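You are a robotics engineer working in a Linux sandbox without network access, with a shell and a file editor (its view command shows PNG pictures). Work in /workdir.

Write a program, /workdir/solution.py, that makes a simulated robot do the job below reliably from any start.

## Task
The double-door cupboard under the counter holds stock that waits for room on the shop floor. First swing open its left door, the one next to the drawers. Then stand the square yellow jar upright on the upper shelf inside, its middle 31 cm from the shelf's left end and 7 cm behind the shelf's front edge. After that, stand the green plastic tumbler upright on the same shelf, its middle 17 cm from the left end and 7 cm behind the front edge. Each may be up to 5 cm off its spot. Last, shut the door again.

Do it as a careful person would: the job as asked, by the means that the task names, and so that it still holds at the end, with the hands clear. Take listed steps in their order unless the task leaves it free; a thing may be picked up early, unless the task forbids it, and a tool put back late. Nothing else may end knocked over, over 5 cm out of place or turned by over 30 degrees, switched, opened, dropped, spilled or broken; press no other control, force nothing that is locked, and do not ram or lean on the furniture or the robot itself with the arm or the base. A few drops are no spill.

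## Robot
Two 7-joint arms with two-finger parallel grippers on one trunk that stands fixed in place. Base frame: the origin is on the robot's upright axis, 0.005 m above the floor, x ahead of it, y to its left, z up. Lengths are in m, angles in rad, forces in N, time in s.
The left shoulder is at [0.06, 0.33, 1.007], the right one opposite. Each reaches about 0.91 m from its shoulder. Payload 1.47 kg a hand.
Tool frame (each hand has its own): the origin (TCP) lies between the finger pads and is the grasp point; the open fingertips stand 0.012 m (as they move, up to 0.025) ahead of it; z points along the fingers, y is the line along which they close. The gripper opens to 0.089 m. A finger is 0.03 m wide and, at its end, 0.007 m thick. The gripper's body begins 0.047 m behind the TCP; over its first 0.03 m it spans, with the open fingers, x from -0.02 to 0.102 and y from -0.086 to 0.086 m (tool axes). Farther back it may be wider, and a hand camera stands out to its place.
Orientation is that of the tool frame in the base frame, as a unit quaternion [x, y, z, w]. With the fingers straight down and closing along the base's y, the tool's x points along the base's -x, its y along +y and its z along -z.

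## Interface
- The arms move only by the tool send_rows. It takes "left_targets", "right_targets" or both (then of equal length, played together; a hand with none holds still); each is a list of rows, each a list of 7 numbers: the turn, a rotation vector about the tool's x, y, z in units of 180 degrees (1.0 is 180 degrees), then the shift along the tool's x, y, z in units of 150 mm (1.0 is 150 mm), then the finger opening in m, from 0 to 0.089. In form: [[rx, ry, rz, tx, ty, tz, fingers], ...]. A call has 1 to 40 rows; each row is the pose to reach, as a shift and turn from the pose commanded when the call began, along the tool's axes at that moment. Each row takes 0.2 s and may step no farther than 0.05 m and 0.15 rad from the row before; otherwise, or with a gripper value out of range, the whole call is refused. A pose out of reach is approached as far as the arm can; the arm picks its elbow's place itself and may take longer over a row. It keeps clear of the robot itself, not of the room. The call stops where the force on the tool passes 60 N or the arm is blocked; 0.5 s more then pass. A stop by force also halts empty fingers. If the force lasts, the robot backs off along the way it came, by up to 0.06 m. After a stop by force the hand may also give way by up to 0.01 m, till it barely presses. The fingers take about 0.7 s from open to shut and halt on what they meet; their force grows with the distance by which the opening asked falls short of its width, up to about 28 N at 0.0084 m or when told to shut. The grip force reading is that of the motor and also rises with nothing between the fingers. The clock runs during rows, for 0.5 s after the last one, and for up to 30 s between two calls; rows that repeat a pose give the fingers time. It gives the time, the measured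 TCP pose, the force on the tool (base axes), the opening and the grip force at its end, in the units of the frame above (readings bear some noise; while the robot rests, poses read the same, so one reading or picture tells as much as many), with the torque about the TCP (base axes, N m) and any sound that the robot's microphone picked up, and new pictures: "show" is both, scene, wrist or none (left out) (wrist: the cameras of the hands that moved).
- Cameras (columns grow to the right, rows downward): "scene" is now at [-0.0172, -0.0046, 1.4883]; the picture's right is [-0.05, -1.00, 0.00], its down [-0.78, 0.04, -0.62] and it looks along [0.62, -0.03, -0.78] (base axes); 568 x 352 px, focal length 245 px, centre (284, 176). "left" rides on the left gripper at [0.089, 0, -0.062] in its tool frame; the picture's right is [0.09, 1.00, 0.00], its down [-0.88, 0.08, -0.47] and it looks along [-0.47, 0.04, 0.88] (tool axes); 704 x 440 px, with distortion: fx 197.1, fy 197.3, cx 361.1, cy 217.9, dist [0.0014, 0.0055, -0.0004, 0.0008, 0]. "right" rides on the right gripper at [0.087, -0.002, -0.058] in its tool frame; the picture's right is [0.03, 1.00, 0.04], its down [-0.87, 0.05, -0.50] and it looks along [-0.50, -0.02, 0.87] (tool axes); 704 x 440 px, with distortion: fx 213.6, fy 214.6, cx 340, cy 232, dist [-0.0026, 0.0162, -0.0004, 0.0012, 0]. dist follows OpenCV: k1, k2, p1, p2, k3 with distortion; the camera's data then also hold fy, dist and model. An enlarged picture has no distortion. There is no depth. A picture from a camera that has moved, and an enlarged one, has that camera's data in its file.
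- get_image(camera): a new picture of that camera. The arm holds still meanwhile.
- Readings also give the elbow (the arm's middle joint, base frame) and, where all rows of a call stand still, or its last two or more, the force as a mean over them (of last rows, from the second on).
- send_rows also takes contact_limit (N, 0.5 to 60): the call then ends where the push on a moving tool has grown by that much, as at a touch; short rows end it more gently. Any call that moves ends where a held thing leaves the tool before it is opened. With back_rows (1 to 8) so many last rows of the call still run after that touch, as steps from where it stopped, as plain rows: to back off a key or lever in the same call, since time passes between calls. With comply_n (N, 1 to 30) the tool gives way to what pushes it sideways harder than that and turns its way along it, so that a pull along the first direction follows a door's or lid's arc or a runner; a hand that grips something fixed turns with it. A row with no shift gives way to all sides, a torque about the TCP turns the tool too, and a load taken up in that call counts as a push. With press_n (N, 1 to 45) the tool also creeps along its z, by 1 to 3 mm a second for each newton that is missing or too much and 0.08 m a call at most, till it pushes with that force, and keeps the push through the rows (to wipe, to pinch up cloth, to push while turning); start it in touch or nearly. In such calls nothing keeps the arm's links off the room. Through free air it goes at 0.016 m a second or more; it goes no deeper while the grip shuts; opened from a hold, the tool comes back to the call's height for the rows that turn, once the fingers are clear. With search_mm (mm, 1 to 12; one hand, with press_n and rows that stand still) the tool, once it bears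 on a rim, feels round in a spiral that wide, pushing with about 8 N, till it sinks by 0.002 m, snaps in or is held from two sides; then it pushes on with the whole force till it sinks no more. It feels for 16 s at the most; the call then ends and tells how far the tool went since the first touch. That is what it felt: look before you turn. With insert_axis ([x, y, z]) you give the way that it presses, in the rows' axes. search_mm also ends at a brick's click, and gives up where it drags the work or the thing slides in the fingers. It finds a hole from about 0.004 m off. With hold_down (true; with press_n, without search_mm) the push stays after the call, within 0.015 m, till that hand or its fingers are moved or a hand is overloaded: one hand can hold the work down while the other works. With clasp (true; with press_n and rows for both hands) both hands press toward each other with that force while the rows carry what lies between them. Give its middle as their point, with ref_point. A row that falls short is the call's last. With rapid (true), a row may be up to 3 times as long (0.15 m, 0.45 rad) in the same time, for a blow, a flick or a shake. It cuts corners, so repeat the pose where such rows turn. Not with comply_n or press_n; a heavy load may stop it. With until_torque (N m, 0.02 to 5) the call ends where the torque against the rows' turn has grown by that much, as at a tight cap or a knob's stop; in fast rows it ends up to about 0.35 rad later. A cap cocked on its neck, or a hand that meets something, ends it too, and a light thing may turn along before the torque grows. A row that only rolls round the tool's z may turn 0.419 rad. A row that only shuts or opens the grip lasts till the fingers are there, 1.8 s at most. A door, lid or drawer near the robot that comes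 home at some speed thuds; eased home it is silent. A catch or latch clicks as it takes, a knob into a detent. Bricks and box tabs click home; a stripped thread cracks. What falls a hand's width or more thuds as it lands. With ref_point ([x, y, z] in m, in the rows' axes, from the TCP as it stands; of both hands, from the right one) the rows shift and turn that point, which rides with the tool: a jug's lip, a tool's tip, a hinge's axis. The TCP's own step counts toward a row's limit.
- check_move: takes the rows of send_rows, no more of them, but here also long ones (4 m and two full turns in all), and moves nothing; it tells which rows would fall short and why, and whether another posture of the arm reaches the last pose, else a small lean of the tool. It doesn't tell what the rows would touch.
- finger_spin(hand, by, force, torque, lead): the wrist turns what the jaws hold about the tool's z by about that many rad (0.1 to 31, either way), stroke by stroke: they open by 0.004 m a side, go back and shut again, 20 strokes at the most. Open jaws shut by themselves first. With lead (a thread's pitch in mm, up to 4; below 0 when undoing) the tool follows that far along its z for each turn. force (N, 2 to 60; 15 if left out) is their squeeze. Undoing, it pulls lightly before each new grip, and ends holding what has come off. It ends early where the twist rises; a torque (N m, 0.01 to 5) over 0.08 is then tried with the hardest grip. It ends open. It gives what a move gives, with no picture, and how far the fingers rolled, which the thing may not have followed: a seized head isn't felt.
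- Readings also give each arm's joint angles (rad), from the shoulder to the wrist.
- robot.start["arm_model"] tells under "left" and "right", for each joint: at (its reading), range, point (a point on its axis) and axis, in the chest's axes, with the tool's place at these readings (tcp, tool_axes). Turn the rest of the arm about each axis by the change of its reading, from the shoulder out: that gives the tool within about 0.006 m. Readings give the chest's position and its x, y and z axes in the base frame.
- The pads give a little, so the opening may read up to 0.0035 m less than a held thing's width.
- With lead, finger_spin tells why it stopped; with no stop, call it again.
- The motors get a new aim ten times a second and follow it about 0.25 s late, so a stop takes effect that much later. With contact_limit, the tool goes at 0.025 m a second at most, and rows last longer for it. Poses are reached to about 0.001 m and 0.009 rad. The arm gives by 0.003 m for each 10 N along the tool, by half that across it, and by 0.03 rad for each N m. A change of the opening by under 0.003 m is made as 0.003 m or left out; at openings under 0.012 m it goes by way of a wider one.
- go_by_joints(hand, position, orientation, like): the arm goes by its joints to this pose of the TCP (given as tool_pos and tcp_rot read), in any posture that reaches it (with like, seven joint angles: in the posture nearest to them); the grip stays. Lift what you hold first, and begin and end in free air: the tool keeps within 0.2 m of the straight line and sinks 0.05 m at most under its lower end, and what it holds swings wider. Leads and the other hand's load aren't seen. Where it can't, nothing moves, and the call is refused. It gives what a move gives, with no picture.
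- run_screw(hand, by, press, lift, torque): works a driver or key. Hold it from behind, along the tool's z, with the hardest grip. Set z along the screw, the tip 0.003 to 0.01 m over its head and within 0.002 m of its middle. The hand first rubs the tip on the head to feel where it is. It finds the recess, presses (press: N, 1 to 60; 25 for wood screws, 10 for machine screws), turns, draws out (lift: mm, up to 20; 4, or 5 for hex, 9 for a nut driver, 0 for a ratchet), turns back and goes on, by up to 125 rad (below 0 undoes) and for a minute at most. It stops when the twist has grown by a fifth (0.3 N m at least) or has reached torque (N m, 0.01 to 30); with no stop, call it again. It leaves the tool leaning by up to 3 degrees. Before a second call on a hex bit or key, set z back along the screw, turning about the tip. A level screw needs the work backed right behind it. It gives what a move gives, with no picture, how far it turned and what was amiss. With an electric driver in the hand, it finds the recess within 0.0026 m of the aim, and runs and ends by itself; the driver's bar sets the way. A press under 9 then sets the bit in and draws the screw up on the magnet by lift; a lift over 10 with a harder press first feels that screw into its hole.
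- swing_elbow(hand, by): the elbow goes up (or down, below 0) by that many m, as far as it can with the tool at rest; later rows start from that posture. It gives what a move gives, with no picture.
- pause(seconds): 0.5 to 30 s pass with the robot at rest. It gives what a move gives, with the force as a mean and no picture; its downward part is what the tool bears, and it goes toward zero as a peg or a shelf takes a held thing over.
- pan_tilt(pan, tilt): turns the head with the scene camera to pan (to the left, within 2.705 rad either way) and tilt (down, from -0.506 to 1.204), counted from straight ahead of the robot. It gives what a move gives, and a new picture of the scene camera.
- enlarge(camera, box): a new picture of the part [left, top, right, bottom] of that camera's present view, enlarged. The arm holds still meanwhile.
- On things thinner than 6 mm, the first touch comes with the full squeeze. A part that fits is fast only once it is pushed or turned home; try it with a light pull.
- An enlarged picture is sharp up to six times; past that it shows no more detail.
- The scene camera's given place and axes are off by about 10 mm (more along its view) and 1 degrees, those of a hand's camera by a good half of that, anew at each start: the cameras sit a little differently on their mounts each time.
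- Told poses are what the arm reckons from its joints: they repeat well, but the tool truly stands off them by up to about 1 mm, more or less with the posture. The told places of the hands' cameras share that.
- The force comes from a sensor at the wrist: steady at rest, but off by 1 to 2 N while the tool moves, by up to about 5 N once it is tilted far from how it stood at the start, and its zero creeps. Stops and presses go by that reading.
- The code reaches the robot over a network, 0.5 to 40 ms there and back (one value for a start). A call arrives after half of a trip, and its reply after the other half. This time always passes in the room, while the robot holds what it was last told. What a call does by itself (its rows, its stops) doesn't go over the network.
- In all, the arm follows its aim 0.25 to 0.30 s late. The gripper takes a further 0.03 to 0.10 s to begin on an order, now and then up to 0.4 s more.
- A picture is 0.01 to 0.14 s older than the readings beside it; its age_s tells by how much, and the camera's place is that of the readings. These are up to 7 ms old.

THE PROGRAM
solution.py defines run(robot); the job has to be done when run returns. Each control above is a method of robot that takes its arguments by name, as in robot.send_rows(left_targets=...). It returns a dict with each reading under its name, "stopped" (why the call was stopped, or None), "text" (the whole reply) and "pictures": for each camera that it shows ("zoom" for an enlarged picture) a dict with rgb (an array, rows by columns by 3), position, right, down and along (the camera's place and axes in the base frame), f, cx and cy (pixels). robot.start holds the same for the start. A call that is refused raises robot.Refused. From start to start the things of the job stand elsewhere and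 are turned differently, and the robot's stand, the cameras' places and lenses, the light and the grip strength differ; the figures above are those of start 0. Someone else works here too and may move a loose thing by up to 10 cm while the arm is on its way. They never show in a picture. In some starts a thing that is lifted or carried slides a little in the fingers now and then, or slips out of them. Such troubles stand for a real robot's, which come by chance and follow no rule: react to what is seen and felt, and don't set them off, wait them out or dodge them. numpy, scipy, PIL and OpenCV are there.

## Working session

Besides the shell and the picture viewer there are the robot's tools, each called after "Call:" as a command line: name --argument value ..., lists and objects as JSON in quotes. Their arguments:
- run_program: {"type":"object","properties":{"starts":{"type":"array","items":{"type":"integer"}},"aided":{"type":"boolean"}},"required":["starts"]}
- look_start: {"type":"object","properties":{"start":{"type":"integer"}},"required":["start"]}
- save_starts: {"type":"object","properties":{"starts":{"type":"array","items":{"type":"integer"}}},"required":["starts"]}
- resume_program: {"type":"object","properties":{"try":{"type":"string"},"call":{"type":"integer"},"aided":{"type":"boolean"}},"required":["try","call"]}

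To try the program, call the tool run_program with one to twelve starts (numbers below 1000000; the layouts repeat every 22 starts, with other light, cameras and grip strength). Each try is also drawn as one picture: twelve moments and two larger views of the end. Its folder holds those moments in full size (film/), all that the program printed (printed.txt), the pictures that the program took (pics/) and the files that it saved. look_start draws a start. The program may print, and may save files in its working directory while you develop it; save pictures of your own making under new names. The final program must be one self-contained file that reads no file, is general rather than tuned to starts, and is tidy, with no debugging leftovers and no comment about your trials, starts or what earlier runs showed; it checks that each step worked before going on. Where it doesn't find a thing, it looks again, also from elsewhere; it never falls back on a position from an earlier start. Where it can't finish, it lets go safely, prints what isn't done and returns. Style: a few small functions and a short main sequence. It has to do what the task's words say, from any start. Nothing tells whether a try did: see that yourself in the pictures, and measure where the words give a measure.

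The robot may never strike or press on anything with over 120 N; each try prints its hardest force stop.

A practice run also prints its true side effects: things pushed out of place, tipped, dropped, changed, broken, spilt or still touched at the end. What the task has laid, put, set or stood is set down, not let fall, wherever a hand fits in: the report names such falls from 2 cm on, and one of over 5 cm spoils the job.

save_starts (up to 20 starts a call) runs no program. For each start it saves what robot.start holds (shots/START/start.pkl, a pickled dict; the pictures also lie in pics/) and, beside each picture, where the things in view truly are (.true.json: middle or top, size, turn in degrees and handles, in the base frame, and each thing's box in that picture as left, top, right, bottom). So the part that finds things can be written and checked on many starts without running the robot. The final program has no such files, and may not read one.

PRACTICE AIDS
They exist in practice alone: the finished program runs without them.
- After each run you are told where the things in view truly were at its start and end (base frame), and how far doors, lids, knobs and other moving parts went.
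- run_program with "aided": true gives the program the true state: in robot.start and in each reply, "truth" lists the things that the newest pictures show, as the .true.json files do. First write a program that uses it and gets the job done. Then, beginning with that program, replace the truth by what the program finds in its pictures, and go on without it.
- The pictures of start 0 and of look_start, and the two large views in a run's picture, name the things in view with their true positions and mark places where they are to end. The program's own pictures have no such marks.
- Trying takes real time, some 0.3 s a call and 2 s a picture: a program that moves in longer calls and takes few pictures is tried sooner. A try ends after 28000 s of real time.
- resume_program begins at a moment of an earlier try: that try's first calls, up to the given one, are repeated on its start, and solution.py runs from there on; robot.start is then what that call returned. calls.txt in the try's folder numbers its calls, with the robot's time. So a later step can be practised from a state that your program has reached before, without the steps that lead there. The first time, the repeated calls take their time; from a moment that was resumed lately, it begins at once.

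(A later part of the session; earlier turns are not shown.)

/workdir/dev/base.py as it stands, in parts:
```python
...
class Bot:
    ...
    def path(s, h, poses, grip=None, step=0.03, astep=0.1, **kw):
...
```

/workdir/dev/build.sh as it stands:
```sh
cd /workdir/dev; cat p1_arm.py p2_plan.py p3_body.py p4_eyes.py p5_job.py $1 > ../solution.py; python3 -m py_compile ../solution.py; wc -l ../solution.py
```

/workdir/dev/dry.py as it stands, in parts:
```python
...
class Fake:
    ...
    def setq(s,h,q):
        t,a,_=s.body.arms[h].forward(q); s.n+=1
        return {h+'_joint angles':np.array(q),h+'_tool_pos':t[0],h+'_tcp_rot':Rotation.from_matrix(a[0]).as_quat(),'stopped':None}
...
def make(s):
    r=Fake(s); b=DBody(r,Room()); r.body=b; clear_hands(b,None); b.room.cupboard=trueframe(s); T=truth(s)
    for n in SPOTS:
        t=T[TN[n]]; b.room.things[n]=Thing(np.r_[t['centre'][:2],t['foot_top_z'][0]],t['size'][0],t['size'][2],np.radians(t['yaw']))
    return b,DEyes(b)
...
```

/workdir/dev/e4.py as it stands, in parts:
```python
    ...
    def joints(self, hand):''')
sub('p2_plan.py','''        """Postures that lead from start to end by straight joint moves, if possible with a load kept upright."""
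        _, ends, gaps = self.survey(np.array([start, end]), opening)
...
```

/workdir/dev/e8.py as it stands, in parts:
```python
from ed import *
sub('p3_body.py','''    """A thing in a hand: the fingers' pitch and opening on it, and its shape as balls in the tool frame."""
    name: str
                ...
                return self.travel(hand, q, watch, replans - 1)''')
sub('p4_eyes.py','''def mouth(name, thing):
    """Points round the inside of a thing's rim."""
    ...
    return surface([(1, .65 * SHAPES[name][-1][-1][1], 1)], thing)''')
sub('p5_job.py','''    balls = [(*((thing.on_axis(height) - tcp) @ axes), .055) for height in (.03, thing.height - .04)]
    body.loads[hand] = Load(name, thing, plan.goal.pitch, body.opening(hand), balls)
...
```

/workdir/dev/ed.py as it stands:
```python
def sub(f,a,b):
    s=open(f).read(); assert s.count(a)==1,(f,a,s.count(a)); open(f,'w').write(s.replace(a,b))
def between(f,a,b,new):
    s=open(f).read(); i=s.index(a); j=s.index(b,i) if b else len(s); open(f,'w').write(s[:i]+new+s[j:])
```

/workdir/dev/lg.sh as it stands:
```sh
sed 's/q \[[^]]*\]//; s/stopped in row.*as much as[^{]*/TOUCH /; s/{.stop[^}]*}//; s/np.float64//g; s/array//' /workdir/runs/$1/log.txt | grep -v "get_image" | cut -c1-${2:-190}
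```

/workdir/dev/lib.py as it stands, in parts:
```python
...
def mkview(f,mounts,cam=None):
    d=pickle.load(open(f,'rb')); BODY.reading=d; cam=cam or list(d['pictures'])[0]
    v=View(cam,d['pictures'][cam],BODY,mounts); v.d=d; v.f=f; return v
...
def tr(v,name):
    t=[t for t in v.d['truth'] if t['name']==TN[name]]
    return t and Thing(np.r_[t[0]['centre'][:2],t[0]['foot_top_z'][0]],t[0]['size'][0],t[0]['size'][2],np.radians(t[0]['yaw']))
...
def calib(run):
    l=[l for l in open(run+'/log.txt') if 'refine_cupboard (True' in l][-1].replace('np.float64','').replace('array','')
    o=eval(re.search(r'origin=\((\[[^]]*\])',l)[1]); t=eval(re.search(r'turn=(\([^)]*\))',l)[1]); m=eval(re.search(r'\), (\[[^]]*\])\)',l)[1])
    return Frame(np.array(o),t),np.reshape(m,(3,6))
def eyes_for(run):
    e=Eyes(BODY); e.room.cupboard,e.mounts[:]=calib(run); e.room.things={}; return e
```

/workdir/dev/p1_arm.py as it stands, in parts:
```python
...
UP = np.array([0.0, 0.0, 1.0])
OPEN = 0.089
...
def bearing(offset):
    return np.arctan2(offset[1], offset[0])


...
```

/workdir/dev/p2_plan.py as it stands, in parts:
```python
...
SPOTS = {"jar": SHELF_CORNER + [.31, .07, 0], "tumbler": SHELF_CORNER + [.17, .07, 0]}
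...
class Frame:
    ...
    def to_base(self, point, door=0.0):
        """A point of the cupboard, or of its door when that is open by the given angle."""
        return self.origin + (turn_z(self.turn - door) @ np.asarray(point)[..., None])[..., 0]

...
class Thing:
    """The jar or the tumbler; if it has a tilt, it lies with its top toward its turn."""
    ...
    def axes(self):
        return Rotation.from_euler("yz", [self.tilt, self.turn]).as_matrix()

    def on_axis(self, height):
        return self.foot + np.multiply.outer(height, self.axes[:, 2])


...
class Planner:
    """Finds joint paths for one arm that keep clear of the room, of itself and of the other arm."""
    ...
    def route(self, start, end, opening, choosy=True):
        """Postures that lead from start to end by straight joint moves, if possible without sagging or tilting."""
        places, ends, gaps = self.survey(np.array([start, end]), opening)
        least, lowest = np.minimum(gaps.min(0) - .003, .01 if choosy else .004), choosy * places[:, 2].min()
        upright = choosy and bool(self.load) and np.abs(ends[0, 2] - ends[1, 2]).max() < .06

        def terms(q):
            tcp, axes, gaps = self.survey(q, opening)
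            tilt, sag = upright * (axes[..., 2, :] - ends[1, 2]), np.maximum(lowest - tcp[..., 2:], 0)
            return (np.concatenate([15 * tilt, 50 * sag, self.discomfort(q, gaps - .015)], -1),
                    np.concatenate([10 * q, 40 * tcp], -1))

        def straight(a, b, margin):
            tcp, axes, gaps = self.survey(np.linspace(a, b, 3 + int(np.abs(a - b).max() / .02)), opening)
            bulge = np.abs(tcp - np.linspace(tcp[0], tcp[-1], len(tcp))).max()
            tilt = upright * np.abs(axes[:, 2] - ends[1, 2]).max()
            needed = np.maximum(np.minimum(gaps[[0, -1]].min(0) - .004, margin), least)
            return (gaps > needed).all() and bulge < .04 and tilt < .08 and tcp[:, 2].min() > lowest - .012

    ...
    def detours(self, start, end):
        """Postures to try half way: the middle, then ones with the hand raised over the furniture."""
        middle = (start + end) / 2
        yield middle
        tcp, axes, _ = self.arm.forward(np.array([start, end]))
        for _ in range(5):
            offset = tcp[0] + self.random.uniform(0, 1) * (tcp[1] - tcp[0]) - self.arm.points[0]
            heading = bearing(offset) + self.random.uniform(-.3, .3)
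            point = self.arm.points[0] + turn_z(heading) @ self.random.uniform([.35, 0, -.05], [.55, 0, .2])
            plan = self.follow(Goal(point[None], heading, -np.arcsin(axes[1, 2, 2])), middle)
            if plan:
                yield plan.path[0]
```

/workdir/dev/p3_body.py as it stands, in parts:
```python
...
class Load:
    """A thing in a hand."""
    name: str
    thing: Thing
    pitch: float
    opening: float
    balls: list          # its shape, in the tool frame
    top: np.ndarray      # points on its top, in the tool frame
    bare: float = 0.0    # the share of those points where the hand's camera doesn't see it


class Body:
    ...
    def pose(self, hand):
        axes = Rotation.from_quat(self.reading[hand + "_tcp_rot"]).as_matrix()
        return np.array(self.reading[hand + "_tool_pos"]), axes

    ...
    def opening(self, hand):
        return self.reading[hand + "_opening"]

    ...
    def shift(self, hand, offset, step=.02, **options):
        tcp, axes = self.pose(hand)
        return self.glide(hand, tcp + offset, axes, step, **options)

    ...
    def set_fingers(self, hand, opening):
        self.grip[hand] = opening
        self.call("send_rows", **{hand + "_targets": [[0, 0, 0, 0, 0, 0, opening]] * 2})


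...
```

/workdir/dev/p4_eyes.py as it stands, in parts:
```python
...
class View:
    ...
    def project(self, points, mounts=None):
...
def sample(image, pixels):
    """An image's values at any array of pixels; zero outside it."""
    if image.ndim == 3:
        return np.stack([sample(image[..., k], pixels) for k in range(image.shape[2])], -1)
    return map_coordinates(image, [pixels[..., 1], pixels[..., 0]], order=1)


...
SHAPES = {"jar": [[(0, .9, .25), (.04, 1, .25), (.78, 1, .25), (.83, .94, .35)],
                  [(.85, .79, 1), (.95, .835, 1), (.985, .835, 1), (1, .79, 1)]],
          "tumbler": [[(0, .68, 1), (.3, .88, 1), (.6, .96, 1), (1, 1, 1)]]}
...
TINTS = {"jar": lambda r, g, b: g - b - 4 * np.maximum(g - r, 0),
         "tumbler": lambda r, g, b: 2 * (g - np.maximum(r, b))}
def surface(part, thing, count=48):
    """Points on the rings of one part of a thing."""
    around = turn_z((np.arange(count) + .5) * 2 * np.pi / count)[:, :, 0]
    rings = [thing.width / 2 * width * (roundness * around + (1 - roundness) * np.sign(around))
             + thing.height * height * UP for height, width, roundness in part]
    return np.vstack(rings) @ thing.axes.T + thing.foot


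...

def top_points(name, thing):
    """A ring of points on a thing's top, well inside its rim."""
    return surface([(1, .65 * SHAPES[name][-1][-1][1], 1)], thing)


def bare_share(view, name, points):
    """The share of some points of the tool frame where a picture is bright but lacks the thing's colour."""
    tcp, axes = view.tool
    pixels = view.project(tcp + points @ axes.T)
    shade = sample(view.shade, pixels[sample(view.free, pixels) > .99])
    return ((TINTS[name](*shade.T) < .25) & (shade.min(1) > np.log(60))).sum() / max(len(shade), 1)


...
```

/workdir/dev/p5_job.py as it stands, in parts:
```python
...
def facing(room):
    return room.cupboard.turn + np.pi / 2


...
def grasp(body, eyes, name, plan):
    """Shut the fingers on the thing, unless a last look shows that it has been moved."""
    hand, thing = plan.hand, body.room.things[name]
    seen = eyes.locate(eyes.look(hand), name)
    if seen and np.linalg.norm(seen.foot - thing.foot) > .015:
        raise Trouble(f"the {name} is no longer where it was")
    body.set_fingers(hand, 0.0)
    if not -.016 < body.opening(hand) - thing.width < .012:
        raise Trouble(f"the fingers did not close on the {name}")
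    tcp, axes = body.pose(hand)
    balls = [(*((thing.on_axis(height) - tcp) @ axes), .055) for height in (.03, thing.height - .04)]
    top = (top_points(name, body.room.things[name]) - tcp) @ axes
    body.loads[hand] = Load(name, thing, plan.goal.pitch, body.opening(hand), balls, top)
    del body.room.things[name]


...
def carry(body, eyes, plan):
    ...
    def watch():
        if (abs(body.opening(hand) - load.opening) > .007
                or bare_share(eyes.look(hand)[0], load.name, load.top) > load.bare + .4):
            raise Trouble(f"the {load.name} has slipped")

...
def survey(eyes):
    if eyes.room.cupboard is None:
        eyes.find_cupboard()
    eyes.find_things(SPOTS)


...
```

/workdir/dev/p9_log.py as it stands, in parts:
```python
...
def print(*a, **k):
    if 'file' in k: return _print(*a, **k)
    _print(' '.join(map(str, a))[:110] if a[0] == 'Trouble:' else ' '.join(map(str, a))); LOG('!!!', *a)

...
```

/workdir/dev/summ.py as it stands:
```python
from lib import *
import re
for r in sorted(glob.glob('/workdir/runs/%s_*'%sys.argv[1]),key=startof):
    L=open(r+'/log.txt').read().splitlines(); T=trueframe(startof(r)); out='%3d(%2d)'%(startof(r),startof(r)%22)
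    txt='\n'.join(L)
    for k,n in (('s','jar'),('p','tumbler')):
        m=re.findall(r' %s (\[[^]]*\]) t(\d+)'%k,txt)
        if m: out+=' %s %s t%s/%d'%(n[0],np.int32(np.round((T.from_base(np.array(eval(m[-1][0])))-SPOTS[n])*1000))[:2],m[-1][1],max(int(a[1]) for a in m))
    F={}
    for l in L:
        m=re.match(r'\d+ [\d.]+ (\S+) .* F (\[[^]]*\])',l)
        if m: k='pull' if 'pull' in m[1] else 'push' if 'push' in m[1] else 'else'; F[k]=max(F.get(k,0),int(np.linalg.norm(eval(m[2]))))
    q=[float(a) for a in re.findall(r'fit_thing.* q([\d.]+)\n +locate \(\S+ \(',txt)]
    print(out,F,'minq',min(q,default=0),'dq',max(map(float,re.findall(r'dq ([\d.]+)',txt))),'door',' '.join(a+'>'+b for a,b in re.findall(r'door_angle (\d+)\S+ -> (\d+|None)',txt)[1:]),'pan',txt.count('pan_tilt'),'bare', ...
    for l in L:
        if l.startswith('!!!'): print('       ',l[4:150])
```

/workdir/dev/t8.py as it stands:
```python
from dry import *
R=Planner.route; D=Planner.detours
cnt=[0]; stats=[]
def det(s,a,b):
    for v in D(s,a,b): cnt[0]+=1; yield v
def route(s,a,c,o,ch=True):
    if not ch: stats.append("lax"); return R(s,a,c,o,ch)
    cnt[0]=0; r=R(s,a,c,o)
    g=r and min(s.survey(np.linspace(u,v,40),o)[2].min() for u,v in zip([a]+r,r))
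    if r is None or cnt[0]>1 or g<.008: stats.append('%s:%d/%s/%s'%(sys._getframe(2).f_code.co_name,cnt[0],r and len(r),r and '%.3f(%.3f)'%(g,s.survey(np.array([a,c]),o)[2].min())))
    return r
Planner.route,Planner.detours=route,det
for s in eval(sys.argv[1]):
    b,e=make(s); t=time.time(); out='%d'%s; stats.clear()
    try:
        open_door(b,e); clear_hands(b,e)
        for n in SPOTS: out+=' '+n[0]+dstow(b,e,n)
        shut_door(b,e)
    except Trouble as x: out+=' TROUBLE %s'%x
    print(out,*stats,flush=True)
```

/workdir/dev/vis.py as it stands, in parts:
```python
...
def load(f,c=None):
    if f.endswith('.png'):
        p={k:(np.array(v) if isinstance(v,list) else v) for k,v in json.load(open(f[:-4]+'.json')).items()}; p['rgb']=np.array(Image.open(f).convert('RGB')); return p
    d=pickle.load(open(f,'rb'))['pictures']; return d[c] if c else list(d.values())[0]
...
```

View /workdir/dev/m.png

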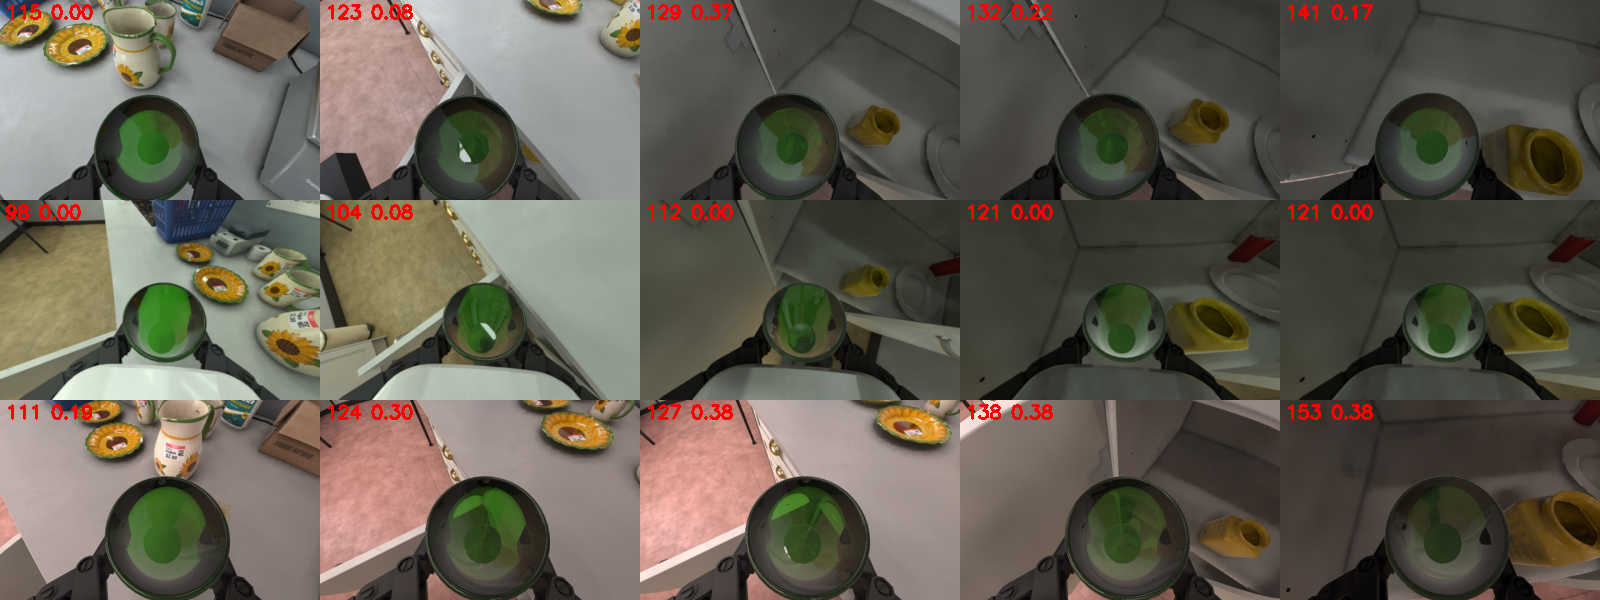

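```bash
cd /workdir/dev && cat > t25.py <<'EOF'
from lib import *
C=[]
for r in sorted(glob.glob('/workdir/runs/0*_start*')):
    if int(os.path.basename(r)[:3])<17: continue
    e=eyes_for(r); W=[l.split()[:2] for l in open(r+'/log.txt') if 'get_image' in l]
    V=lambda a: mkview(glob.glob(r+'/v%03d_*'%int(a[0]))[0],e.mounts)
    for i,(c,w) in enumerate(W):
        if not w.endswith('grasp/look'): continue
        v,u=V(W[i]),V(W[i-1])
        for n in SPOTS:
            t=tr(v,n)
            if t and np.linalg.norm(t.foot[:2]-v.tool[0][:2])<.03:
                t.turn=bearing(v.tool[1][:,2])
                P=np.array([(surface([(1,k*SHAPES[n][-1][-1][1],1)],t)-v.tool[0])@v.tool[1] for k in (.4,.5,.6,.7,.8)])
                vs=[(v,0),(u,1)]; j=i+1
                while j<len(W) and W[j][1].endswith('watch/look'): vs.append((V(W[j]),0)); j+=1
                for w_,k in vs:
                    px=w_.project(w_.tool[0]+P@w_.tool[1].T); C.append((w_.f,n,k,sample(w_.rgb,px),sample(w_.free,px)>.99))
pickle.dump(C,open('c22.pkl','wb'))
EOF
python3 t25.py; cat > t23.py <<'EOF'
from lib import *
C=pickle.load(open('c22.pkl','rb')); print(len(C))
for rings in ([1],[2],[3],[4],[1,2,3]):
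 for half in (3,6):
  for thr in (48,70):
    R={(n,k):[] for n in SPOTS for k in (0,1)}; idx=np.r_[:half,48-half:48]
    for f,n,k,rgb,ok in C:
        c=rgb[rings][:,idx][ok[rings][:,idx]]; sh=np.log(c+12)
        R[n,k].append(((TINTS[n](*sh.T)<.25)&(c.min(1)>thr)).mean())
    print(rings,half,thr,' '.join('%s%d %s'%(k[0][0],k[1],np.percentile(R[k],[95,100] if not k[1] else [0,10]).round(2)) for k in R))
EOF
python3 t23.py; sh lg.sh 021_start89 | sed -n 146,157p | cut -c1-120; grep -E "^(97|118) " ../runs/021_start89/log.txt | cut -c1-160
```

```text
588
[1] 3 48 j0 [0. 0.] j1 [0.17 1.  ] t0 [0. 0.] t1 [0. 0.]
[1] 3 70 j0 [0. 0.] j1 [0.17 1.  ] t0 [0. 0.] t1 [0. 0.]
[1] 6 48 j0 [0. 0.] j1 [0.25 0.7 ] t0 [0. 0.] t1 [0. 0.]
[1] 6 70 j0 [0. 0.] j1 [0.25 0.7 ] t0 [0. 0.] t1 [0. 0.]
[2] 3 48 j0 [0. 0.] j1 [0.83 1.  ] t0 [0. 0.] t1 [0. 0.]
[2] 3 70 j0 [0. 0.] j1 [0.83 1.  ] t0 [0. 0.] t1 [0. 0.]
[2] 6 48 j0 [0. 0.] j1 [0.75 1.  ] t0 [0. 0.] t1 [0.  0.1]
[2] 6 70 j0 [0. 0.] j1 [0.75 1.  ] t0 [0. 0.] t1 [0. 0.]
[3] 3 48 j0 [0. 0.] j1 [1. 1.] t0 [0. 0.] t1 [0.   0.83]
[3] 3 70 j0 [0. 0.] j1 [1. 1.] t0 [0. 0.] t1 [0.   0.37]
[3] 6 48 j0 [0. 0.] j1 [1. 1.] t0 [0. 0.] t1 [0.   0.75]
[3] 6 70 j0 [0. 0.] j1 [0.92 1.  ] t0 [0. 0.] t1 [0.   0.67]
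[4] 3 48 j0 [0. 0.] j1 [0.67 1.  ] t0 [0. 0.] t1 [0.   0.67]
[4] 3 70 j0 [0. 0.] j1 [0.5 1. ] t0 [0. 0.] t1 [0.  0.5]
[4] 6 48 j0 [0. 0.] j1 [0.83 1.  ] t0 [0. 0.] t1 [0.25 0.75]
[4] 6 70 j0 [0. 0.] j1 [0.75 1.  ] t0 [0. 0.] t1 [0.17 0.67]
[1, 2, 3] 3 48 j0 [0. 0.] j1 [0.72 1.  ] t0 [0. 0.] t1 [0.   0.33]
[1, 2, 3] 3 70 j0 [0. 0.] j1 [0.72 0.98] t0 [0. 0.] t1 [0.   0.33]
[1, 2, 3] 6 48 j0 [0. 0.] j1 [0.67 0.9 ] t0 [0. 0.] t1 [0.06 0.33]
[1, 2, 3] 6 70 j0 [0. 0.] j1 [0.67 0.86] t0 [0. 0.] t1 [0.   0.33]
96 161.5 stow/pick_up/grasp/set_fingers r [0.6981, -0.0056, 0.9872]  F [1.1, -0.4, -0.7] o 0.0704 27.7    door 90.0 s [0
97 163.5 stow/pick_up/trace/glide r [0.6982, -0.0057, 1.0494]  F [0.6, -0.1, -1.6] o 0.0704 27.5    door 90.0 s [0.571, 
    bare_share tumbler 0.00
    follow ('right', (), 0.45, None, 0.06) 0.2s
    follow ('right', (), 0.45, None, None) 0.1s
    follow ('right', (), 0.45, None, 0.15) 0.1s
    follow ('right', (), 0.45, None, 0.04) 0.2s
    follow ('right', (), 0.45, None, None) 0.2s
    route ('right', 4) 2.5s
    route ('right', 4) 11.8s
99 168.2 carry/travel/trace/glide r [0.6514, 0.0528, 1.0346]  F [1.5, -0.3, -1.3] o 0.0704 28.1    door 90.0 s [0.571, -
    bare_share tumbler 0.00
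97 163.5 stow/pick_up/trace/glide r [0.6982, -0.0057, 1.0494] q [0.48, 0.37, -0.02, 1.94, -0.04, -0.29, 0.04] F [0.6, -0.1, -1.6] o 0.0704 27.5    door 90.0 s [
118 181.2 carry/travel/trace/go r [0.5861, -0.0137, 0.6883] q [1.56, 1.59, -1.06, 1.37, 0.12, 0.93, 1.88] F [0.2, 0.6, -1.4] o 0.0704 27.7  dq 0.02   door 90.0 
```

```bash
cd /workdir/dev && sh lg.sh 021_start85 150 | grep -v "follow\|route\|fit_thing" | sed -n '7,28p'; echo ...;  sh lg.sh 021_start85 150 | grep -v "follow\|route\|fit_thing" | tail -24
```

```text
    door_angle 0.0 -> None
11 22.1 look_around/turn_aside/travel/go r [0.3792, -0.5049, 1.1902]  F [0.2, 0.0, 0.0] o 0.0888 0.1  dq 0.01   door 0.0 s [0.785, -0.395, 0.955] t0 p
12 23.4 look_around/turn_aside/travel/go l [0.3795, 0.1551, 1.1904]  F [0.4, 0.3, -0.2] o 0.0888 0.0  dq 0.01   door 0.0 s [0.785, -0.395, 0.955] t0 p
13 open_door/find_door/look_around/turn_aside pan_tilt {'pan': -0.4986666666666667, 'tilt': 0.78} door 0.0 s [0.785, -0.395, 0.955] t0 p [0.828, 0.065
    door_angle 0.0 -> 0.0
15 26.0 look_around/turn_aside/travel/go r [0.4242, -0.3295, 1.1904]  F [0.1, -0.5, 0.0] o 0.0888 0.1  dq 0.01   door 0.0 s [0.785, -0.395, 0.955] t0 
16 27.3 look_around/turn_aside/travel/go l [0.4241, 0.3306, 1.1905]  F [0.2, -0.3, -0.2] o 0.0888 0.0  dq 0.00   door 0.0 s [0.785, -0.395, 0.955] t0 
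17 open_door/find_door/look_around/turn_aside pan_tilt {'pan': -0.332, 'tilt': 0.88} door 0.0 s [0.785, -0.395, 0.955] t0 p [0.828, 0.065, 0.956] t0
18 31.8 open_door/pull_door/set_fingers l [0.4241, 0.3301, 1.1905]  F [0.2, 0.0, -0.5] o 0.0451 0.1    door 0.0 s [0.785, -0.395, 0.955] t0 p [0.828, 
19 34.2 open_door/pull_door/travel/go l [0.5555, 0.036, 0.978]  F [0.3, 0.2, -0.2] o 0.0451 0.1  dq 0.13   door 0.0 s [0.785, -0.395, 0.955] t0 p [0.8
20 36.2 open_door/pull_door/travel/go l [0.5952, -0.1821, 0.8049]  F [0.2, 0.1, -0.2] o 0.0451 0.0  dq 0.01   door 0.0 s [0.785, -0.395, 0.955] t0 p [
21 37.1 open_door/pull_door/travel/go l [0.593, -0.2116, 0.7808]  F [0.5, -0.1, -0.5] o 0.0451 0.1  dq 0.02   door 0.0 s [0.785, -0.395, 0.955] t0 p [
    refine_cupboard (True, Frame(origin=([0.672, 0.156, 0.9  ]), turn=(-1.5112683766322224)), [-0.0025, 0.0031, 0.0025, 0.0119, -0.0109, 0.0265, -0.00
23 46.8 open_door/pull_door/trace/glide l [0.5914, -0.2121, 0.7796]  F [0.1, -0.1, -0.1] o 0.0451 0.1    door 0.0 s [0.785, -0.395, 0.955] t0 p [0.828
24 50.4 open_door/pull_door/trace/glide l [0.6518, -0.246, 0.7482]  F [0.0, -0.1, 0.0] o 0.0451 0.1    door 0.0 s [0.785, -0.395, 0.955] t0 p [0.828, 
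25 51.7 open_door/pull_door/set_fingers l [0.6525, -0.245, 0.7484]  F [1.2, 4.7, 1.5] o 0.0115 28.1    door 0.0 s [0.785, -0.395, 0.955] t0 p [0.828, 
26 53.2 open_door/pull_door/trace/glide l [0.6007, -0.2395, 0.7484]  F [4.1, 1.9, 0.1] o 0.0115 28.1    door 7.4 s [0.785, -0.395, 0.955] t0 p [0.828,
27 54.8 open_door/pull_door/trace/glide l [0.5475, -0.2268, 0.748]  F [1.7, 2.8, -0.4] o 0.0115 27.8    door 15.2 s [0.785, -0.395, 0.955] t0 p [0.828
28 56.3 open_door/pull_door/trace/glide l [0.499, -0.2079, 0.7482]  F [2.4, 2.9, -3.3] o 0.0112 27.8    door 22.6 s [0.785, -0.395, 0.955] t0 p [0.828
29 57.9 open_door/pull_door/trace/glide l [0.4528, -0.1823, 0.7483]  F [2.8, 2.5, -5.5] o 0.0112 27.9    door 30.1 s [0.785, -0.395, 0.955] t0 p [0.82
30 59.4 open_door/pull_door/trace/glide l [0.4104, -0.1512, 0.7485]  F [2.6, 2.7, -7.8] o 0.0112 27.9    door 37.6 s [0.785, -0.395, 0.955] t0 p [0.82
31 60.9 open_door/pull_door/trace/glide l [0.3731, -0.1153, 0.7485]  F [2.9, 2.8, -9.2] o 0.0112 27.7    door 44.9 s [0.785, -0.395, 0.955] t0 p [0.82
...
185 272.0 shut_door/push_door/travel/go l [0.4959, 0.2479, 0.9613]  F [0.1, -0.3, 0.1] o 0.0 22.0  dq 0.01   door 89.9 s [0.795, -0.168, 0.575] t0 p [
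186 273.8 shut_door/push_door/travel/go l [0.354, 0.1964, 0.7971]  F [0.2, -0.2, 0.4] o 0.0 22.8  dq 0.05   door 89.9 s [0.795, -0.168, 0.575] t0 p [0
187 275.7 shut_door/push_door/trace/glide l [0.3579, 0.1617, 0.7965]  F [0.4, -0.1, 0.0] o 0.0 22.8    door 88.7 s [0.795, -0.168, 0.575] t0 p [0.788,
188 278.6 shut_door/push_door/trace/glide l [0.3626, 0.1041, 0.7974]  F [0.4, -0.1, 0.4] o 0.0 23.0    door 78.4 s [0.795, -0.168, 0.575] t0 p [0.788,
189 281.7 shut_door/push_door/trace/glide l [0.3815, 0.0477, 0.7963]  F [0.6, 0.1, 0.4] o 0.0 22.3    door 67.3 s [0.795, -0.168, 0.575] t0 p [0.788, 
190 284.7 shut_door/push_door/trace/glide l [0.4075, -0.0041, 0.7954]  F [0.3, 0.3, 0.0] o 0.0 22.2    door 56.4 s [0.795, -0.168, 0.575] t0 p [0.788,
191 287.9 shut_door/push_door/trace/glide l [0.4442, -0.051, 0.7963]  F [0.2, -0.1, 0.2] o 0.0 22.9    door 45.2 s [0.795, -0.168, 0.575] t0 p [0.788,
192 290.8 shut_door/push_door/trace/glide l [0.4885, -0.0895, 0.7948]  F [0.4, 0.3, 0.2] o 0.0 22.1    door 34.5 s [0.795, -0.168, 0.575] t0 p [0.788,
193 293.9 shut_door/push_door/trace/glide l [0.5375, -0.1182, 0.7948]  F [0.4, 0.0, 0.1] o 0.0 22.5    door 24.1 s [0.795, -0.168, 0.575] t0 p [0.788,
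194 296.8 shut_door/push_door/trace/glide l [0.5938, -0.1377, 0.7949]  F [0.2, -0.3, 0.2] o 0.0 22.0    door 12.8 s [0.795, -0.168, 0.575] t0 p [0.788
195 299.8 shut_door/push_door/trace/glide l [0.6507, -0.1456, 0.7949]  F [0.5, 0.0, -0.1] o 0.0 22.6   {'heard': 'click'} door -0.0 s [0.795, -0.168, 
196 302.8 shut_door/push_door/shift/glide l [0.6672, -0.1452, 0.7948]  F [-0.8, 0.4, 0.3] o 0.0 22.8  TOUCH 
197 304.1 shut_door/push_door/trace/glide l [0.6168, -0.1467, 0.7946]  F [0.1, 0.0, 0.3] o 0.0 22.1    door -0.0 s [0.795, -0.168, 0.575] t0 p [0.788,
198 306.8 shut_door/push_door/travel/go l [0.5816, -0.0159, 0.9125]  F [0.4, 0.0, -0.1] o 0.0 22.9  dq 0.01   door -0.0 s [0.795, -0.168, 0.575] t0 p 
199 308.9 shut_door/push_door/travel/go l [0.4762, 0.253, 1.1311]  F [0.4, -0.5, 0.0] o 0.0 22.6  dq 0.01   door -0.0 s [0.795, -0.168, 0.575] t0 p [0
200 310.1 shut_door/push_door/travel/go l [0.4246, 0.3297, 1.1907]  F [0.5, -0.3, 0.1] o 0.0 22.8  dq 0.02   door -0.0 s [0.795, -0.168, 0.575] t0 p [
    door_angle 0.0 -> None
202 311.6 look_around/turn_aside/travel/go r [0.3797, -0.5045, 1.1906]  F [1.0, 0.0, 0.6] o 0.0885 0.0  dq 0.01   door -0.0 s [0.795, -0.168, 0.575] t
203 312.9 look_around/turn_aside/travel/go l [0.3797, 0.1537, 1.1904]  F [0.6, -0.3, -0.1] o 0.0 22.7  dq 0.01   door -0.0 s [0.795, -0.168, 0.575] t0
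204 shut_door/find_door/look_around/turn_aside pan_tilt {'pan': -0.4986666666666667, 'tilt': 0.78} door -0.0 s [0.795, -0.168, 0.575] t0 p [0.788, -0.
    door_angle 0.0 -> 0.0
206 315.4 look_around/turn_aside/travel/go r [0.4241, -0.3301, 1.1905]  F [0.6, -1.1, 0.5] o 0.0885 0.1  dq 0.00   door -0.0 s [0.795, -0.168, 0.575] 
207 316.7 look_around/turn_aside/travel/go l [0.4244, 0.3299, 1.1904]  F [0.4, -0.5, 0.1] o 0.0 22.5  dq 0.01   door -0.0 s [0.795, -0.168, 0.575] t0 
208 shut_door/find_door/look_around/turn_aside pan_tilt {'pan': -0.332, 'tilt': 0.88} door -0.0 s [0.795, -0.168, 0.575] t0 p [0.788, -0.029, 0.576] t
```

```bash
cd /workdir/dev && cat > e9.py <<'EOF'
from ed import *
between('p4_eyes.py','def top_points(','def bare_share(','''def far_rim(name, thing, tcp, axes):
    """Points just inside that quarter of a thing's rim which is farthest from the hand, in the tool frame."""
    ring = (surface([(1, .8 * SHAPES[name][-1][-1][1], 1)], thing) - tcp) @ axes
    return ring[np.argsort(-ring[:, 2])[:len(ring) // 4]]


''')
sub('p5_job.py','''    top = (top_points(name, body.room.things[name]) - tcp) @ axes
    body.loads[hand] = Load(name, thing, plan.goal.pitch, body.opening(hand), balls, top)
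''','''    body.loads[hand] = Load(name, thing, plan.goal.pitch, body.opening(hand), balls, far_rim(name, thing, tcp, axes))
''')
s=open('p5_job.py').read().replace('load.top','load.rim'); open('p5_job.py','w').write(s)
sub('p3_body.py','    top: np.ndarray      # points on its top, in the tool frame','    rim: np.ndarray      # points along its rim, in the tool frame')
EOF
python3 e9.py; cat > t26.py <<'EOF'
from dry import *
b,e=make(1); b.room.door=np.pi/2; h='right'
b.room.things['jar']=Thing(b.room.cupboard.to_base(SPOTS['jar']),.08,.117,facing(b.room))
a=np.array([0.48, 0.37, -0.02, 1.94, -0.04, -0.29, 0.04]); c=np.array([1.56, 1.59, -1.06, 1.37, 0.12, 0.93, 1.88])
b.reading.update(b.robot.setq(h,a)); th=b.room.things.pop('tumbler'); tcp,axes=b.pose(h); th.foot=th.foot+.062*UP
balls=[(*((th.on_axis(z)-tcp)@axes),.055) for z in (.03,th.height-.04)]
P=Planner(h,b.arms[h],b.room,b.balls('left'),balls)
print(P.survey(np.array([a,c]),.07)[2].min(1), P.survey(np.array([a,c]),.07)[1][:,2])
O=lib.optimise
def opt(paths,terms,low,high,pinned=()):
    r=O(paths,terms,low,high,pinned)
    if pinned:
        t,ax,g=P.survey(r[0][0],.07); print('cost %.2f gap %.3f tilt %.2f sag %.3f step %.2f'%(r[1][0],g.min(),np.abs(ax[:,2]-ax[-1,2]).max(),t[:,2].min()-t[-1,2],np.abs(np.diff(r[0][0],axis=0)).max()))
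    return r
lib.optimise=opt
for k in range(3): r=P.route(a,c,.07); print(r and len(r))
EOF
python3 t26.py
```

```text
[0.036 0.029] [[ 0.901  0.001 -0.434]
 [ 0.9    0.004 -0.435]]
cost 2.02 gap 0.024 tilt 0.02 sag -0.002 step 0.10
6
cost 2.02 gap 0.024 tilt 0.02 sag -0.002 step 0.10
6
cost 2.02 gap 0.024 tilt 0.02 sag -0.002 step 0.10
6
```

```bash
cd /workdir/dev && sed -i '$d' t26.py && cat >> t26.py <<'EOF'
b.room.cupboard=calib('/workdir/runs/021_start89')[0]
rng=np.random.default_rng(1)
for k in range(8): r=P.route(a+rng.normal(0,.01,7),c+rng.normal(0,.015,7),.07); print('=>',r and len(r))
EOF
python3 t26.py
```

```text
[0.036 0.029] [[ 0.901  0.001 -0.434]
 [ 0.9    0.004 -0.435]]
cost 1.99 gap 0.024 tilt 0.02 sag -0.002 step 0.11
=> 6
cost 2.04 gap 0.024 tilt 0.03 sag -0.001 step 0.10
=> 6
cost 2.17 gap 0.013 tilt 0.02 sag -0.011 step 0.11
=> 10
cost 2.13 gap 0.022 tilt 0.03 sag -0.004 step 0.11
=> 7
cost 1.99 gap 0.024 tilt 0.03 sag -0.003 step 0.11
=> 6
cost 2.70 gap -0.001 tilt 0.03 sag -0.002 step 0.12
cost 1.98 gap 0.010 tilt 0.01 sag 0.000 step 0.09
cost 2.14 gap 0.005 tilt 0.01 sag 0.000 step 0.09
cost 1.92 gap 0.011 tilt 0.02 sag 0.000 step 0.09
cost 2.00 gap 0.024 tilt 0.02 sag -0.003 step 0.12
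=> 7
cost 2.15 gap 0.021 tilt 0.04 sag -0.005 step 0.11
=> 7
cost 2.29 gap 0.012 tilt 0.03 sag -0.008 step 0.11
=> 7
```

```bash
cd /workdir/dev && cat > e10.py <<'EOF'
from ed import *
sub('p2_plan.py','upright = choosy and bool(self.load) and np.abs','upright = bool(self.load) and np.abs')
sub('p2_plan.py','return (np.concatenate([15 * tilt, 50 * sag,','return (np.concatenate([(15 if choosy else 3) * tilt, 50 * sag,')
sub('p2_plan.py','tilt = upright * np.abs(axes[:, 2] - ends[1, 2]).max()','tilt = choosy * upright * np.abs(axes[:, 2] - ends[1, 2]).max()')
sub('p2_plan.py','''        for _ in range(5):
            offset''','''        for _ in range(9):
            offset''')
EOF
python3 e10.py; sed -i '$d' t26.py; echo "for k in range(6): r=P.route(a+rng.normal(0,.01,7),c+rng.normal(0,.015,7),.07,False); print('=>',r and len(r))" >> t26.py; python3 t26.py; (python3 t8.py "range(11)" > o1.txt & python3 t8.py "range(11,22)" > o2.txt; wait); cat o1.txt o2.txt
```

```text
[0.036 0.029] [[ 0.901  0.001 -0.434]
 [ 0.9    0.004 -0.435]]
cost 1.73 gap 0.026 tilt 0.20 sag -0.010 step 0.09
=> 5
cost 1.77 gap 0.024 tilt 0.24 sag -0.002 step 0.07
=> 5
cost 1.78 gap 0.013 tilt 0.19 sag -0.030 step 0.09
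=> 4
cost 1.83 gap 0.022 tilt 0.24 sag -0.020 step 0.07
=> 5
cost 1.72 gap 0.025 tilt 0.18 sag -0.016 step 0.09
=> 4
cost 1.72 gap 0.024 tilt 0.18 sag -0.018 step 0.09
=> 5
0 j r0.45(0.3+0.3) t r0.45(0.1+0.6)
1 j r0.45(0.3+0.2) t r0.45(0.1+0.3)
2 j r0.45(0.4+0.3) t r0.45(0.1+0.3)
3 j r0.45(0.1+0.3) t r0.45(0.1+0.4)
4 j r0.45(0.3+0.3) t r0.45(0.1+0.5)
5 j r0.45(0.2+0.3) t r0.45(0.1+0.4)
6 j r0.45(0.3+0.6) t r0.45(0.3+1.0) carry:2/8/0.016(0.027)
7 j r0.62(0.3+1.1) t l0.45(0.1+0.4)
8 j r0.45(0.2+0.3) t r0.45(0.1+0.3)
9 j r0.45(0.3+0.5) t l0.45(0.1+1.2)
10 j r0.45(0.2+1.1) t l0.45(0.1+1.1)
11 j r0.45(0.2+0.3) t r0.45(0.1+0.3)
12 j r0.45(0.2+0.3) t r0.45(0.1+0.3)
13 j r0.45(0.3+0.4) t r0.62(0.1+0.8)
14 j r0.45(0.2+0.5) t l0.45(0.1+0.7)
15 j r0.45(0.3+0.3) t r0.45(0.1+0.8)
16 j r0.45(0.3+0.5) t r0.45(0.1+0.7)
17 j r0.45(0.2+0.2) t r0.45(0.1+0.3)
18 j l0.45(0.3+0.4) t r0.62(0.1+2.0)
19 j r0.45(0.2+0.7) t r0.45(0.2+0.9) carry:2/8/0.015(0.030)
20 j l0.45(0.3+0.3) t l0.45(0.2+1.4)
21 j l0.45(0.4+0.5) t l0.45(0.1+0.4)
```

```bash
cd /workdir/dev && cat > p8_slide.py <<'EOF'


# ---- development only: first take each thing by its very rim, then break off one carry half way
_real_grasp, _real_bare, _count, _looks = grasp, bare_share, {}, {}
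def grasp(body, eyes, name, plan):
    _real_grasp(body, eyes, name, plan); _count[name] = _count.get(name, 0) + 1; _looks[name] = 0
    if _count[name] == 1:
        body.set_fingers(plan.hand, OPEN); body.shift(plan.hand, .036 * UP, step=.004); body.set_fingers(plan.hand, 0.0)
def bare_share(view, name, points):
    _looks[name] += 1
    return 1.0 if _count[name] == 2 and _looks[name] == 9 else _real_bare(view, name, points)
EOF
sh build.sh "p8_slide.py p9_log.py"
```

```text
1342 ../solution.py
```

Call:
run_program --starts '[96,97,98,99,70,84]' --aided true

```text
start 96: the program ran to its end; ended at 540 s after 370 calls; force stops 0; side effects: none; picture: runs/022_start96/film.png
truly, at the start (base frame, m): left double base unit door middle [0.625, -0.239, 0.506], turned to 0.0 degrees (shut 0.0, open 108.0); square jar middle [0.655, -0.555, 0.951], turned -73.0 degrees; plastic tumbler middle [0.767, -0.202, 0.946], turned -100.0 degrees
truly, at the end (base frame, m): left double base unit door middle [0.625, -0.239, 0.506], turned to -0.0 degrees (shut 0.0, open 108.0); square jar middle [0.623, -0.384, 0.571], turned -43.0 degrees; top double base unit shelf top [0.686, -0.6, 0.515], turned -133.0 degrees; plastic tumbler middle [0.717, -0.28, 0.566], turned 152.0 degrees
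truly, parts that move: left double base unit door turns from 0 (shut) to 108 (open) degrees: 0 at the start, 0 to 90.1 on the way, -0 at the end; right double base unit door turns from 0 (shut) to 108 (open) degrees: 0 at the start, 0 to 0 on the way, 0 at the end; shop scale tare button slides from 0 (shut) to 2 (open) mm: -0 at the start, -0 to -0 on the way, -0 at the end
Trouble: the jar is no longer where it was
Trouble: the jar has slipped
Trouble: the jar has slipped
Trouble: the tumbler has slipped
Trouble: the tumbler has slipped

start 97: the program ran to its end; ended at 524 s after 352 calls; force stops 0; side effects: none; picture: runs/022_start97/film.png
truly, at the start (base frame, m): left double base unit door middle [0.68, -0.045, 0.515], turned to 0.0 degrees (shut 0.0, open 108.0); square jar middle [0.88, -0.255, 0.965], turned -103.0 degrees; plastic tumbler middle [0.844, 0.137, 0.96], turned -9.0 degrees
truly, at the end (base frame, m): left double base unit door middle [0.68, -0.045, 0.515], turned to -0.0 degrees (shut 0.0, open 108.0); square jar middle [0.78, -0.149, 0.585], turned -84.0 degrees; plastic tumbler middle [0.775, -0.009, 0.58], turned -35.0 degrees
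truly, parts that move: left double base unit door turns from 0 (shut) to 108 (open) degrees: 0 at the start, 0 to 89.8 on the way, -0 at the end; right double base unit door turns from 0 (shut) to 108 (open) degrees: 0 at the start, 0 to 0 on the way, 0 at the end; shop scale tare button slides from 0 (shut) to 2 (open) mm: -0 at the start, -0 to -0 on the way, -0 at the end; top drawer slides from 0 (shut) to 475 (open) mm: 0 at the start, 0 to 0 on the way, 0 at the end
Trouble: the jar has slipped
Trouble: the jar is no longer where it was
Trouble: the jar has slipped
Trouble: the tumbler has slipped
Trouble: the tumbler has slipped

start 98: the program ran to its end; ended at 541 s after 354 calls; force stops 0; side effects: none; picture: runs/022_start98/film.png
truly, at the start (base frame, m): left double base unit door middle [0.722, 0.035, 0.52], turned to 0.0 degrees (shut 0.0, open 108.0); square jar middle [0.794, -0.389, 0.966], turned 134.0 degrees; plastic tumbler middle [0.781, 0.019, 0.969], turned 49.0 degrees
truly, at the end (base frame, m): left double base unit door middle [0.722, 0.035, 0.52], turned to -0.0 degrees (shut 0.0, open 108.0); square jar middle [0.811, -0.078, 0.586], turned 75.0 degrees; top double base unit shelf top [0.998, -0.204, 0.53], turned -93.0 degrees; plastic tumbler middle [0.819, 0.061, 0.589], turned 70.0 degrees
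truly, parts that move: left double base unit door turns from 0 (shut) to 108 (open) degrees: 0 at the start, 0 to 89.8 on the way, -0 at the end; right double base unit door turns from 0 (shut) to 108 (open) degrees: 0 at the start, 0 to 0 on the way, 0 at the end; shop scale tare button slides from 0 (shut) to 2 (open) mm: -0 at the start, -0 to -0 on the way, -0 at the end
Trouble: the jar has slipped
Trouble: the jar has slipped
Trouble: the tumbler has slipped
Trouble: the tumbler has slipped

start 99: the program ran to its end; ended at 530 s after 376 calls; force stops 0; side effects: none; picture: runs/022_start99/film.png
truly, at the start (base frame, m): left double base unit door middle [0.624, -0.203, 0.511], turned to 0.0 degrees (shut 0.0, open 108.0); square jar middle [0.617, -0.477, 0.956], turned 153.0 degrees; plastic tumbler middle [0.766, -0.173, 0.958], turned 92.0 degrees
truly, at the end (base frame, m): left double base unit door middle [0.624, -0.203, 0.511], turned to -0.0 degrees (shut 0.0, open 108.0); square jar middle [0.629, -0.348, 0.576], turned 52.0 degrees; top double base unit shelf top [0.698, -0.561, 0.52], turned -130.0 degrees; plastic tumbler middle [0.718, -0.239, 0.578], turned 19.0 degrees
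truly, parts that move: left double base unit door turns from 0 (shut) to 108 (open) degrees: 0 at the start, 0 to 90.3 on the way, -0 at the end; right double base unit door turns from 0 (shut) to 108 (open) degrees: 0 at the start, 0 to 0 on the way, 0 at the end; shop scale tare button slides from 0 (shut) to 2 (open) mm: -0 at the start, -0 to -0 on the way, -0 at the end
Trouble: the jar is no longer where it was
Trouble: the jar has slipped
Trouble: the jar has slipped
Trouble: the tumbler has slipped
Trouble: the tumbler has slipped

start 70: the program ran to its end; ended at 567 s after 405 calls; force stops 0; side effects: none; picture: runs/022_start70/film.png
truly, at the start (base frame, m): left double base unit door middle [0.617, -0.414, 0.517], turned to 0.0 degrees (shut 0.0, open 108.0); square jar middle [0.457, -0.806, 0.969], turned -152.0 degrees; plastic tumbler middle [0.644, -0.548, 0.963], turned -31.0 degrees
truly, at the end (base frame, m): left double base unit door middle [0.617, -0.414, 0.517], turned to -0.0 degrees (shut 0.0, open 108.0); square jar middle [0.601, -0.558, 0.589], turned -138.0 degrees; top double base unit shelf top [0.648, -0.778, 0.527], turned -137.0 degrees
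truly, parts that move: left double base unit door turns from 0 (shut) to 108 (open) degrees: 0 at the start, 0 to 90.6 on the way, -0 at the end; right double base unit door turns from 0 (shut) to 108 (open) degrees: 0 at the start, 0 to 0 on the way, 0 at the end; shop scale tare button slides from 0 (shut) to 2 (open) mm: -0 at the start, -0 to -0 on the way, -0 at the end
Trouble: the jar has slipped
Trouble: the jar has slipped
Trouble: the jar has slipped
Trouble: the tumbler has slipped
Trouble: the tumbler has slipped

start 84: the program ran to its end; ended at 557 s after 390 calls; force stops 0; side effects: none; picture: runs/022_start84/film.png
truly, at the start (base frame, m): left double base unit door middle [0.58, 0.161, 0.513], turned to 0.0 degrees (shut 0.0, open 108.0); square jar middle [0.714, -0.235, 0.963], turned 165.0 degrees; plastic tumbler middle [0.785, 0.022, 0.961], turned 86.0 degrees
truly, at the end (base frame, m): left double base unit door middle [0.58, 0.161, 0.513], turned to -0.0 degrees (shut 0.0, open 108.0); square jar middle [0.674, 0.048, 0.583], turned 176.0 degrees; plastic tumbler middle [0.677, 0.189, 0.581], turned 76.0 degrees
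truly, parts that move: left double base unit door turns from 0 (shut) to 108 (open) degrees: 0 at the start, 0 to 59.9 on the way, -0 at the end; right double base unit door turns from 0 (shut) to 108 (open) degrees: 0 at the start, 0 to 0 on the way, 0 at the end; shop scale tare button slides from 0 (shut) to 2 (open) mm: -0 at the start, -0 to -0 on the way, -0 at the end
Trouble: the jar has slipped
Trouble: the jar has slipped
Trouble: the tumbler is no longer where it was
Trouble: the tumbler has slipped
Trouble: the tumbler has slipped
```

```bash
cd /workdir/dev && python3 summ.py 022 | grep -v Trouble; for s in 96 97 98 99 70 84; do grep -E "bare_share|over_free|!!!" ../runs/022_start$s/log.txt | awk '{ if ($1=="bare_share") { if ($3=="0.00") printf "."; else printf " %s%s ", substr($2,1,1), $3 } else if ($1=="!!!") printf "!"; else printf "[%s]", $2 }'; echo; done; sh lg.sh 022_start70 170 | grep -v "follow\|route\|fit_thing" | grep -B5 -A9 '!!!' | sed 's/door [0-9.]* //' | sed -n 17,34p
```

```text
 70( 4) j [ 2 -1] t0/4 t [1 2] t0/6 {'else': 8, 'pull': 8, 'push': 1} minq 0.12 dq 0.51 door 72>72 90>88 90>88 0>0 pan 0 bare [['1.00', '1.00'], ['1.00', '1.00']]
 84(18) j [-1  7] t0/5 t [-2  0] t0/6 {'else': 7, 'pull': 7, 'push': 2} minq 0.21 dq 0.31 door 35>35 59>60 59>60 0>0 pan 0 bare [['0.00', '1.00'], ['1.00', '1.00']]
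 96( 8) j [2 1] t0/5 t [1 0] t0/6 {'else': 3, 'pull': 9, 'push': 1} minq 0.26 dq 0.22 door 90>87 90>87 0>0 pan 0 bare [['1.00', '1.00'], ['1.00', '1.00']]
 97( 9) j [0 3] t0/4 t [0 2] t0/5 {'else': 4, 'pull': 11, 'push': 0} minq 0.2 dq 0.27 door 90>89 90>89 0>0 pan 0 bare [['0.00', '1.00'], ['0.58', '1.00']]
 98(10) j [2 0] t0/5 t [3 0] t0/4 {'else': 9, 'pull': 9, 'push': 2} minq 0.1 dq 0.3 door 90>90 90>90 0>0 pan 0 bare [['0.00', '1.00'], ['1.00', '1.00']]
 99(11) j [-1  3] t0/5 t [-1  0] t0/29 {'else': 13, 'pull': 7, 'push': 2} minq 0.23 dq 0.31 door 90>89 90>89 0>0 pan 0 bare [['0.00', '1.00'], ['1.00', '1.00']]
! j1.00 ![True]........ j1.00 ![False].................... t1.00 ![True]........ t1.00 ![False].............................
![True]!........ j1.00 ![False]...................... t0.58 ![True]........ t1.00 ![False].........................
![True]........ j1.00 ![False]......................... t1.00 ![True]........ t1.00 ![False].......................
!![True]........ j1.00 ![False]................... t1.00 ![True]........ t1.00 ![False]................................
![True]........ j1.00 ![False]................... j1.00 ![True]................ t1.00 ![True]........ t1.00 ![False]........................
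![True]........ j1.00 ![False].........................! t0.92 ![False] t0.92  t0.92  t0.92  t1.00  t0.92  t0.92  t1.00  t1.00  t1.00  t1.00 ........ t1.00 ![False]...............................
    bare_share jar 0.00
104 187.7 carry/travel/trace/glide r [0.5752, -0.3265, 1.0113]  F [-0.3, 0.8, -6.8] o 0.0856 27.5    s [0.583, -0.318, 0.983] t1 p [0.644, -0.548, 0.963] t0
    bare_share jar 0.00
106 189.0 carry/travel/trace/glide r [0.5927, -0.3075, 0.9781]  F [-0.4, 0.5, -7.0] o 0.0856 27.8    s [0.6, -0.299, 0.949] t3 p [0.644, -0.548, 0.963] t0
    bare_share jar 1.00
!!! Trouble: the jar has slipped
    over_free_place False
    bare_share jar 0.00
    bare_share jar 0.00
110 190.7 carry/travel/trace/glide r [0.5975, -0.2976, 0.9698]  F [-0.7, 1.2, -6.8] o 0.0856 27.9    s [0.605, -0.291, 0.94] t4 p [0.644, -0.548, 0.963] t0
111 191.8 carry/travel/trace/go r [0.5978, -0.2991, 0.9698]  F [-0.5, 0.7, -6.8] o 0.0856 28.0  dq 0.02   s [0.605, -0.293, 0.94] t4 p [0.644, -0.548, 0.963] t0
    bare_share jar 0.00
113 192.7 carry/travel/trace/glide r [0.5988, -0.2811, 0.9713]  F [-0.6, 1.1, -6.5] o 0.0856 27.9    s [0.607, -0.275, 0.942] t3 p [0.644, -0.548, 0.963] t0
114 193.6 carry/travel/trace/go r [0.5987, -0.2812, 0.9712]  F [-0.4, 0.7, -7.0] o 0.0856 27.6  dq 0.20   s [0.607, -0.275, 0.942] t3 p [0.644, -0.548, 0.963] t
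    bare_share jar 0.00
--
175 267.6 stow/pick_up/trace/glide r [0.4893, -0.6022, 0.9888]  F [-0.8, 0.1, 0.1] o 0.0889 0.0    s [0.49, -0.614, 0.969] t0 p [0.644, -0.548, 0.963] t0
    locate ('jar', (([ 0.49 , -0.616,  0.905]), (0.0865), (0.1255), (4.5))) 1.1s
```

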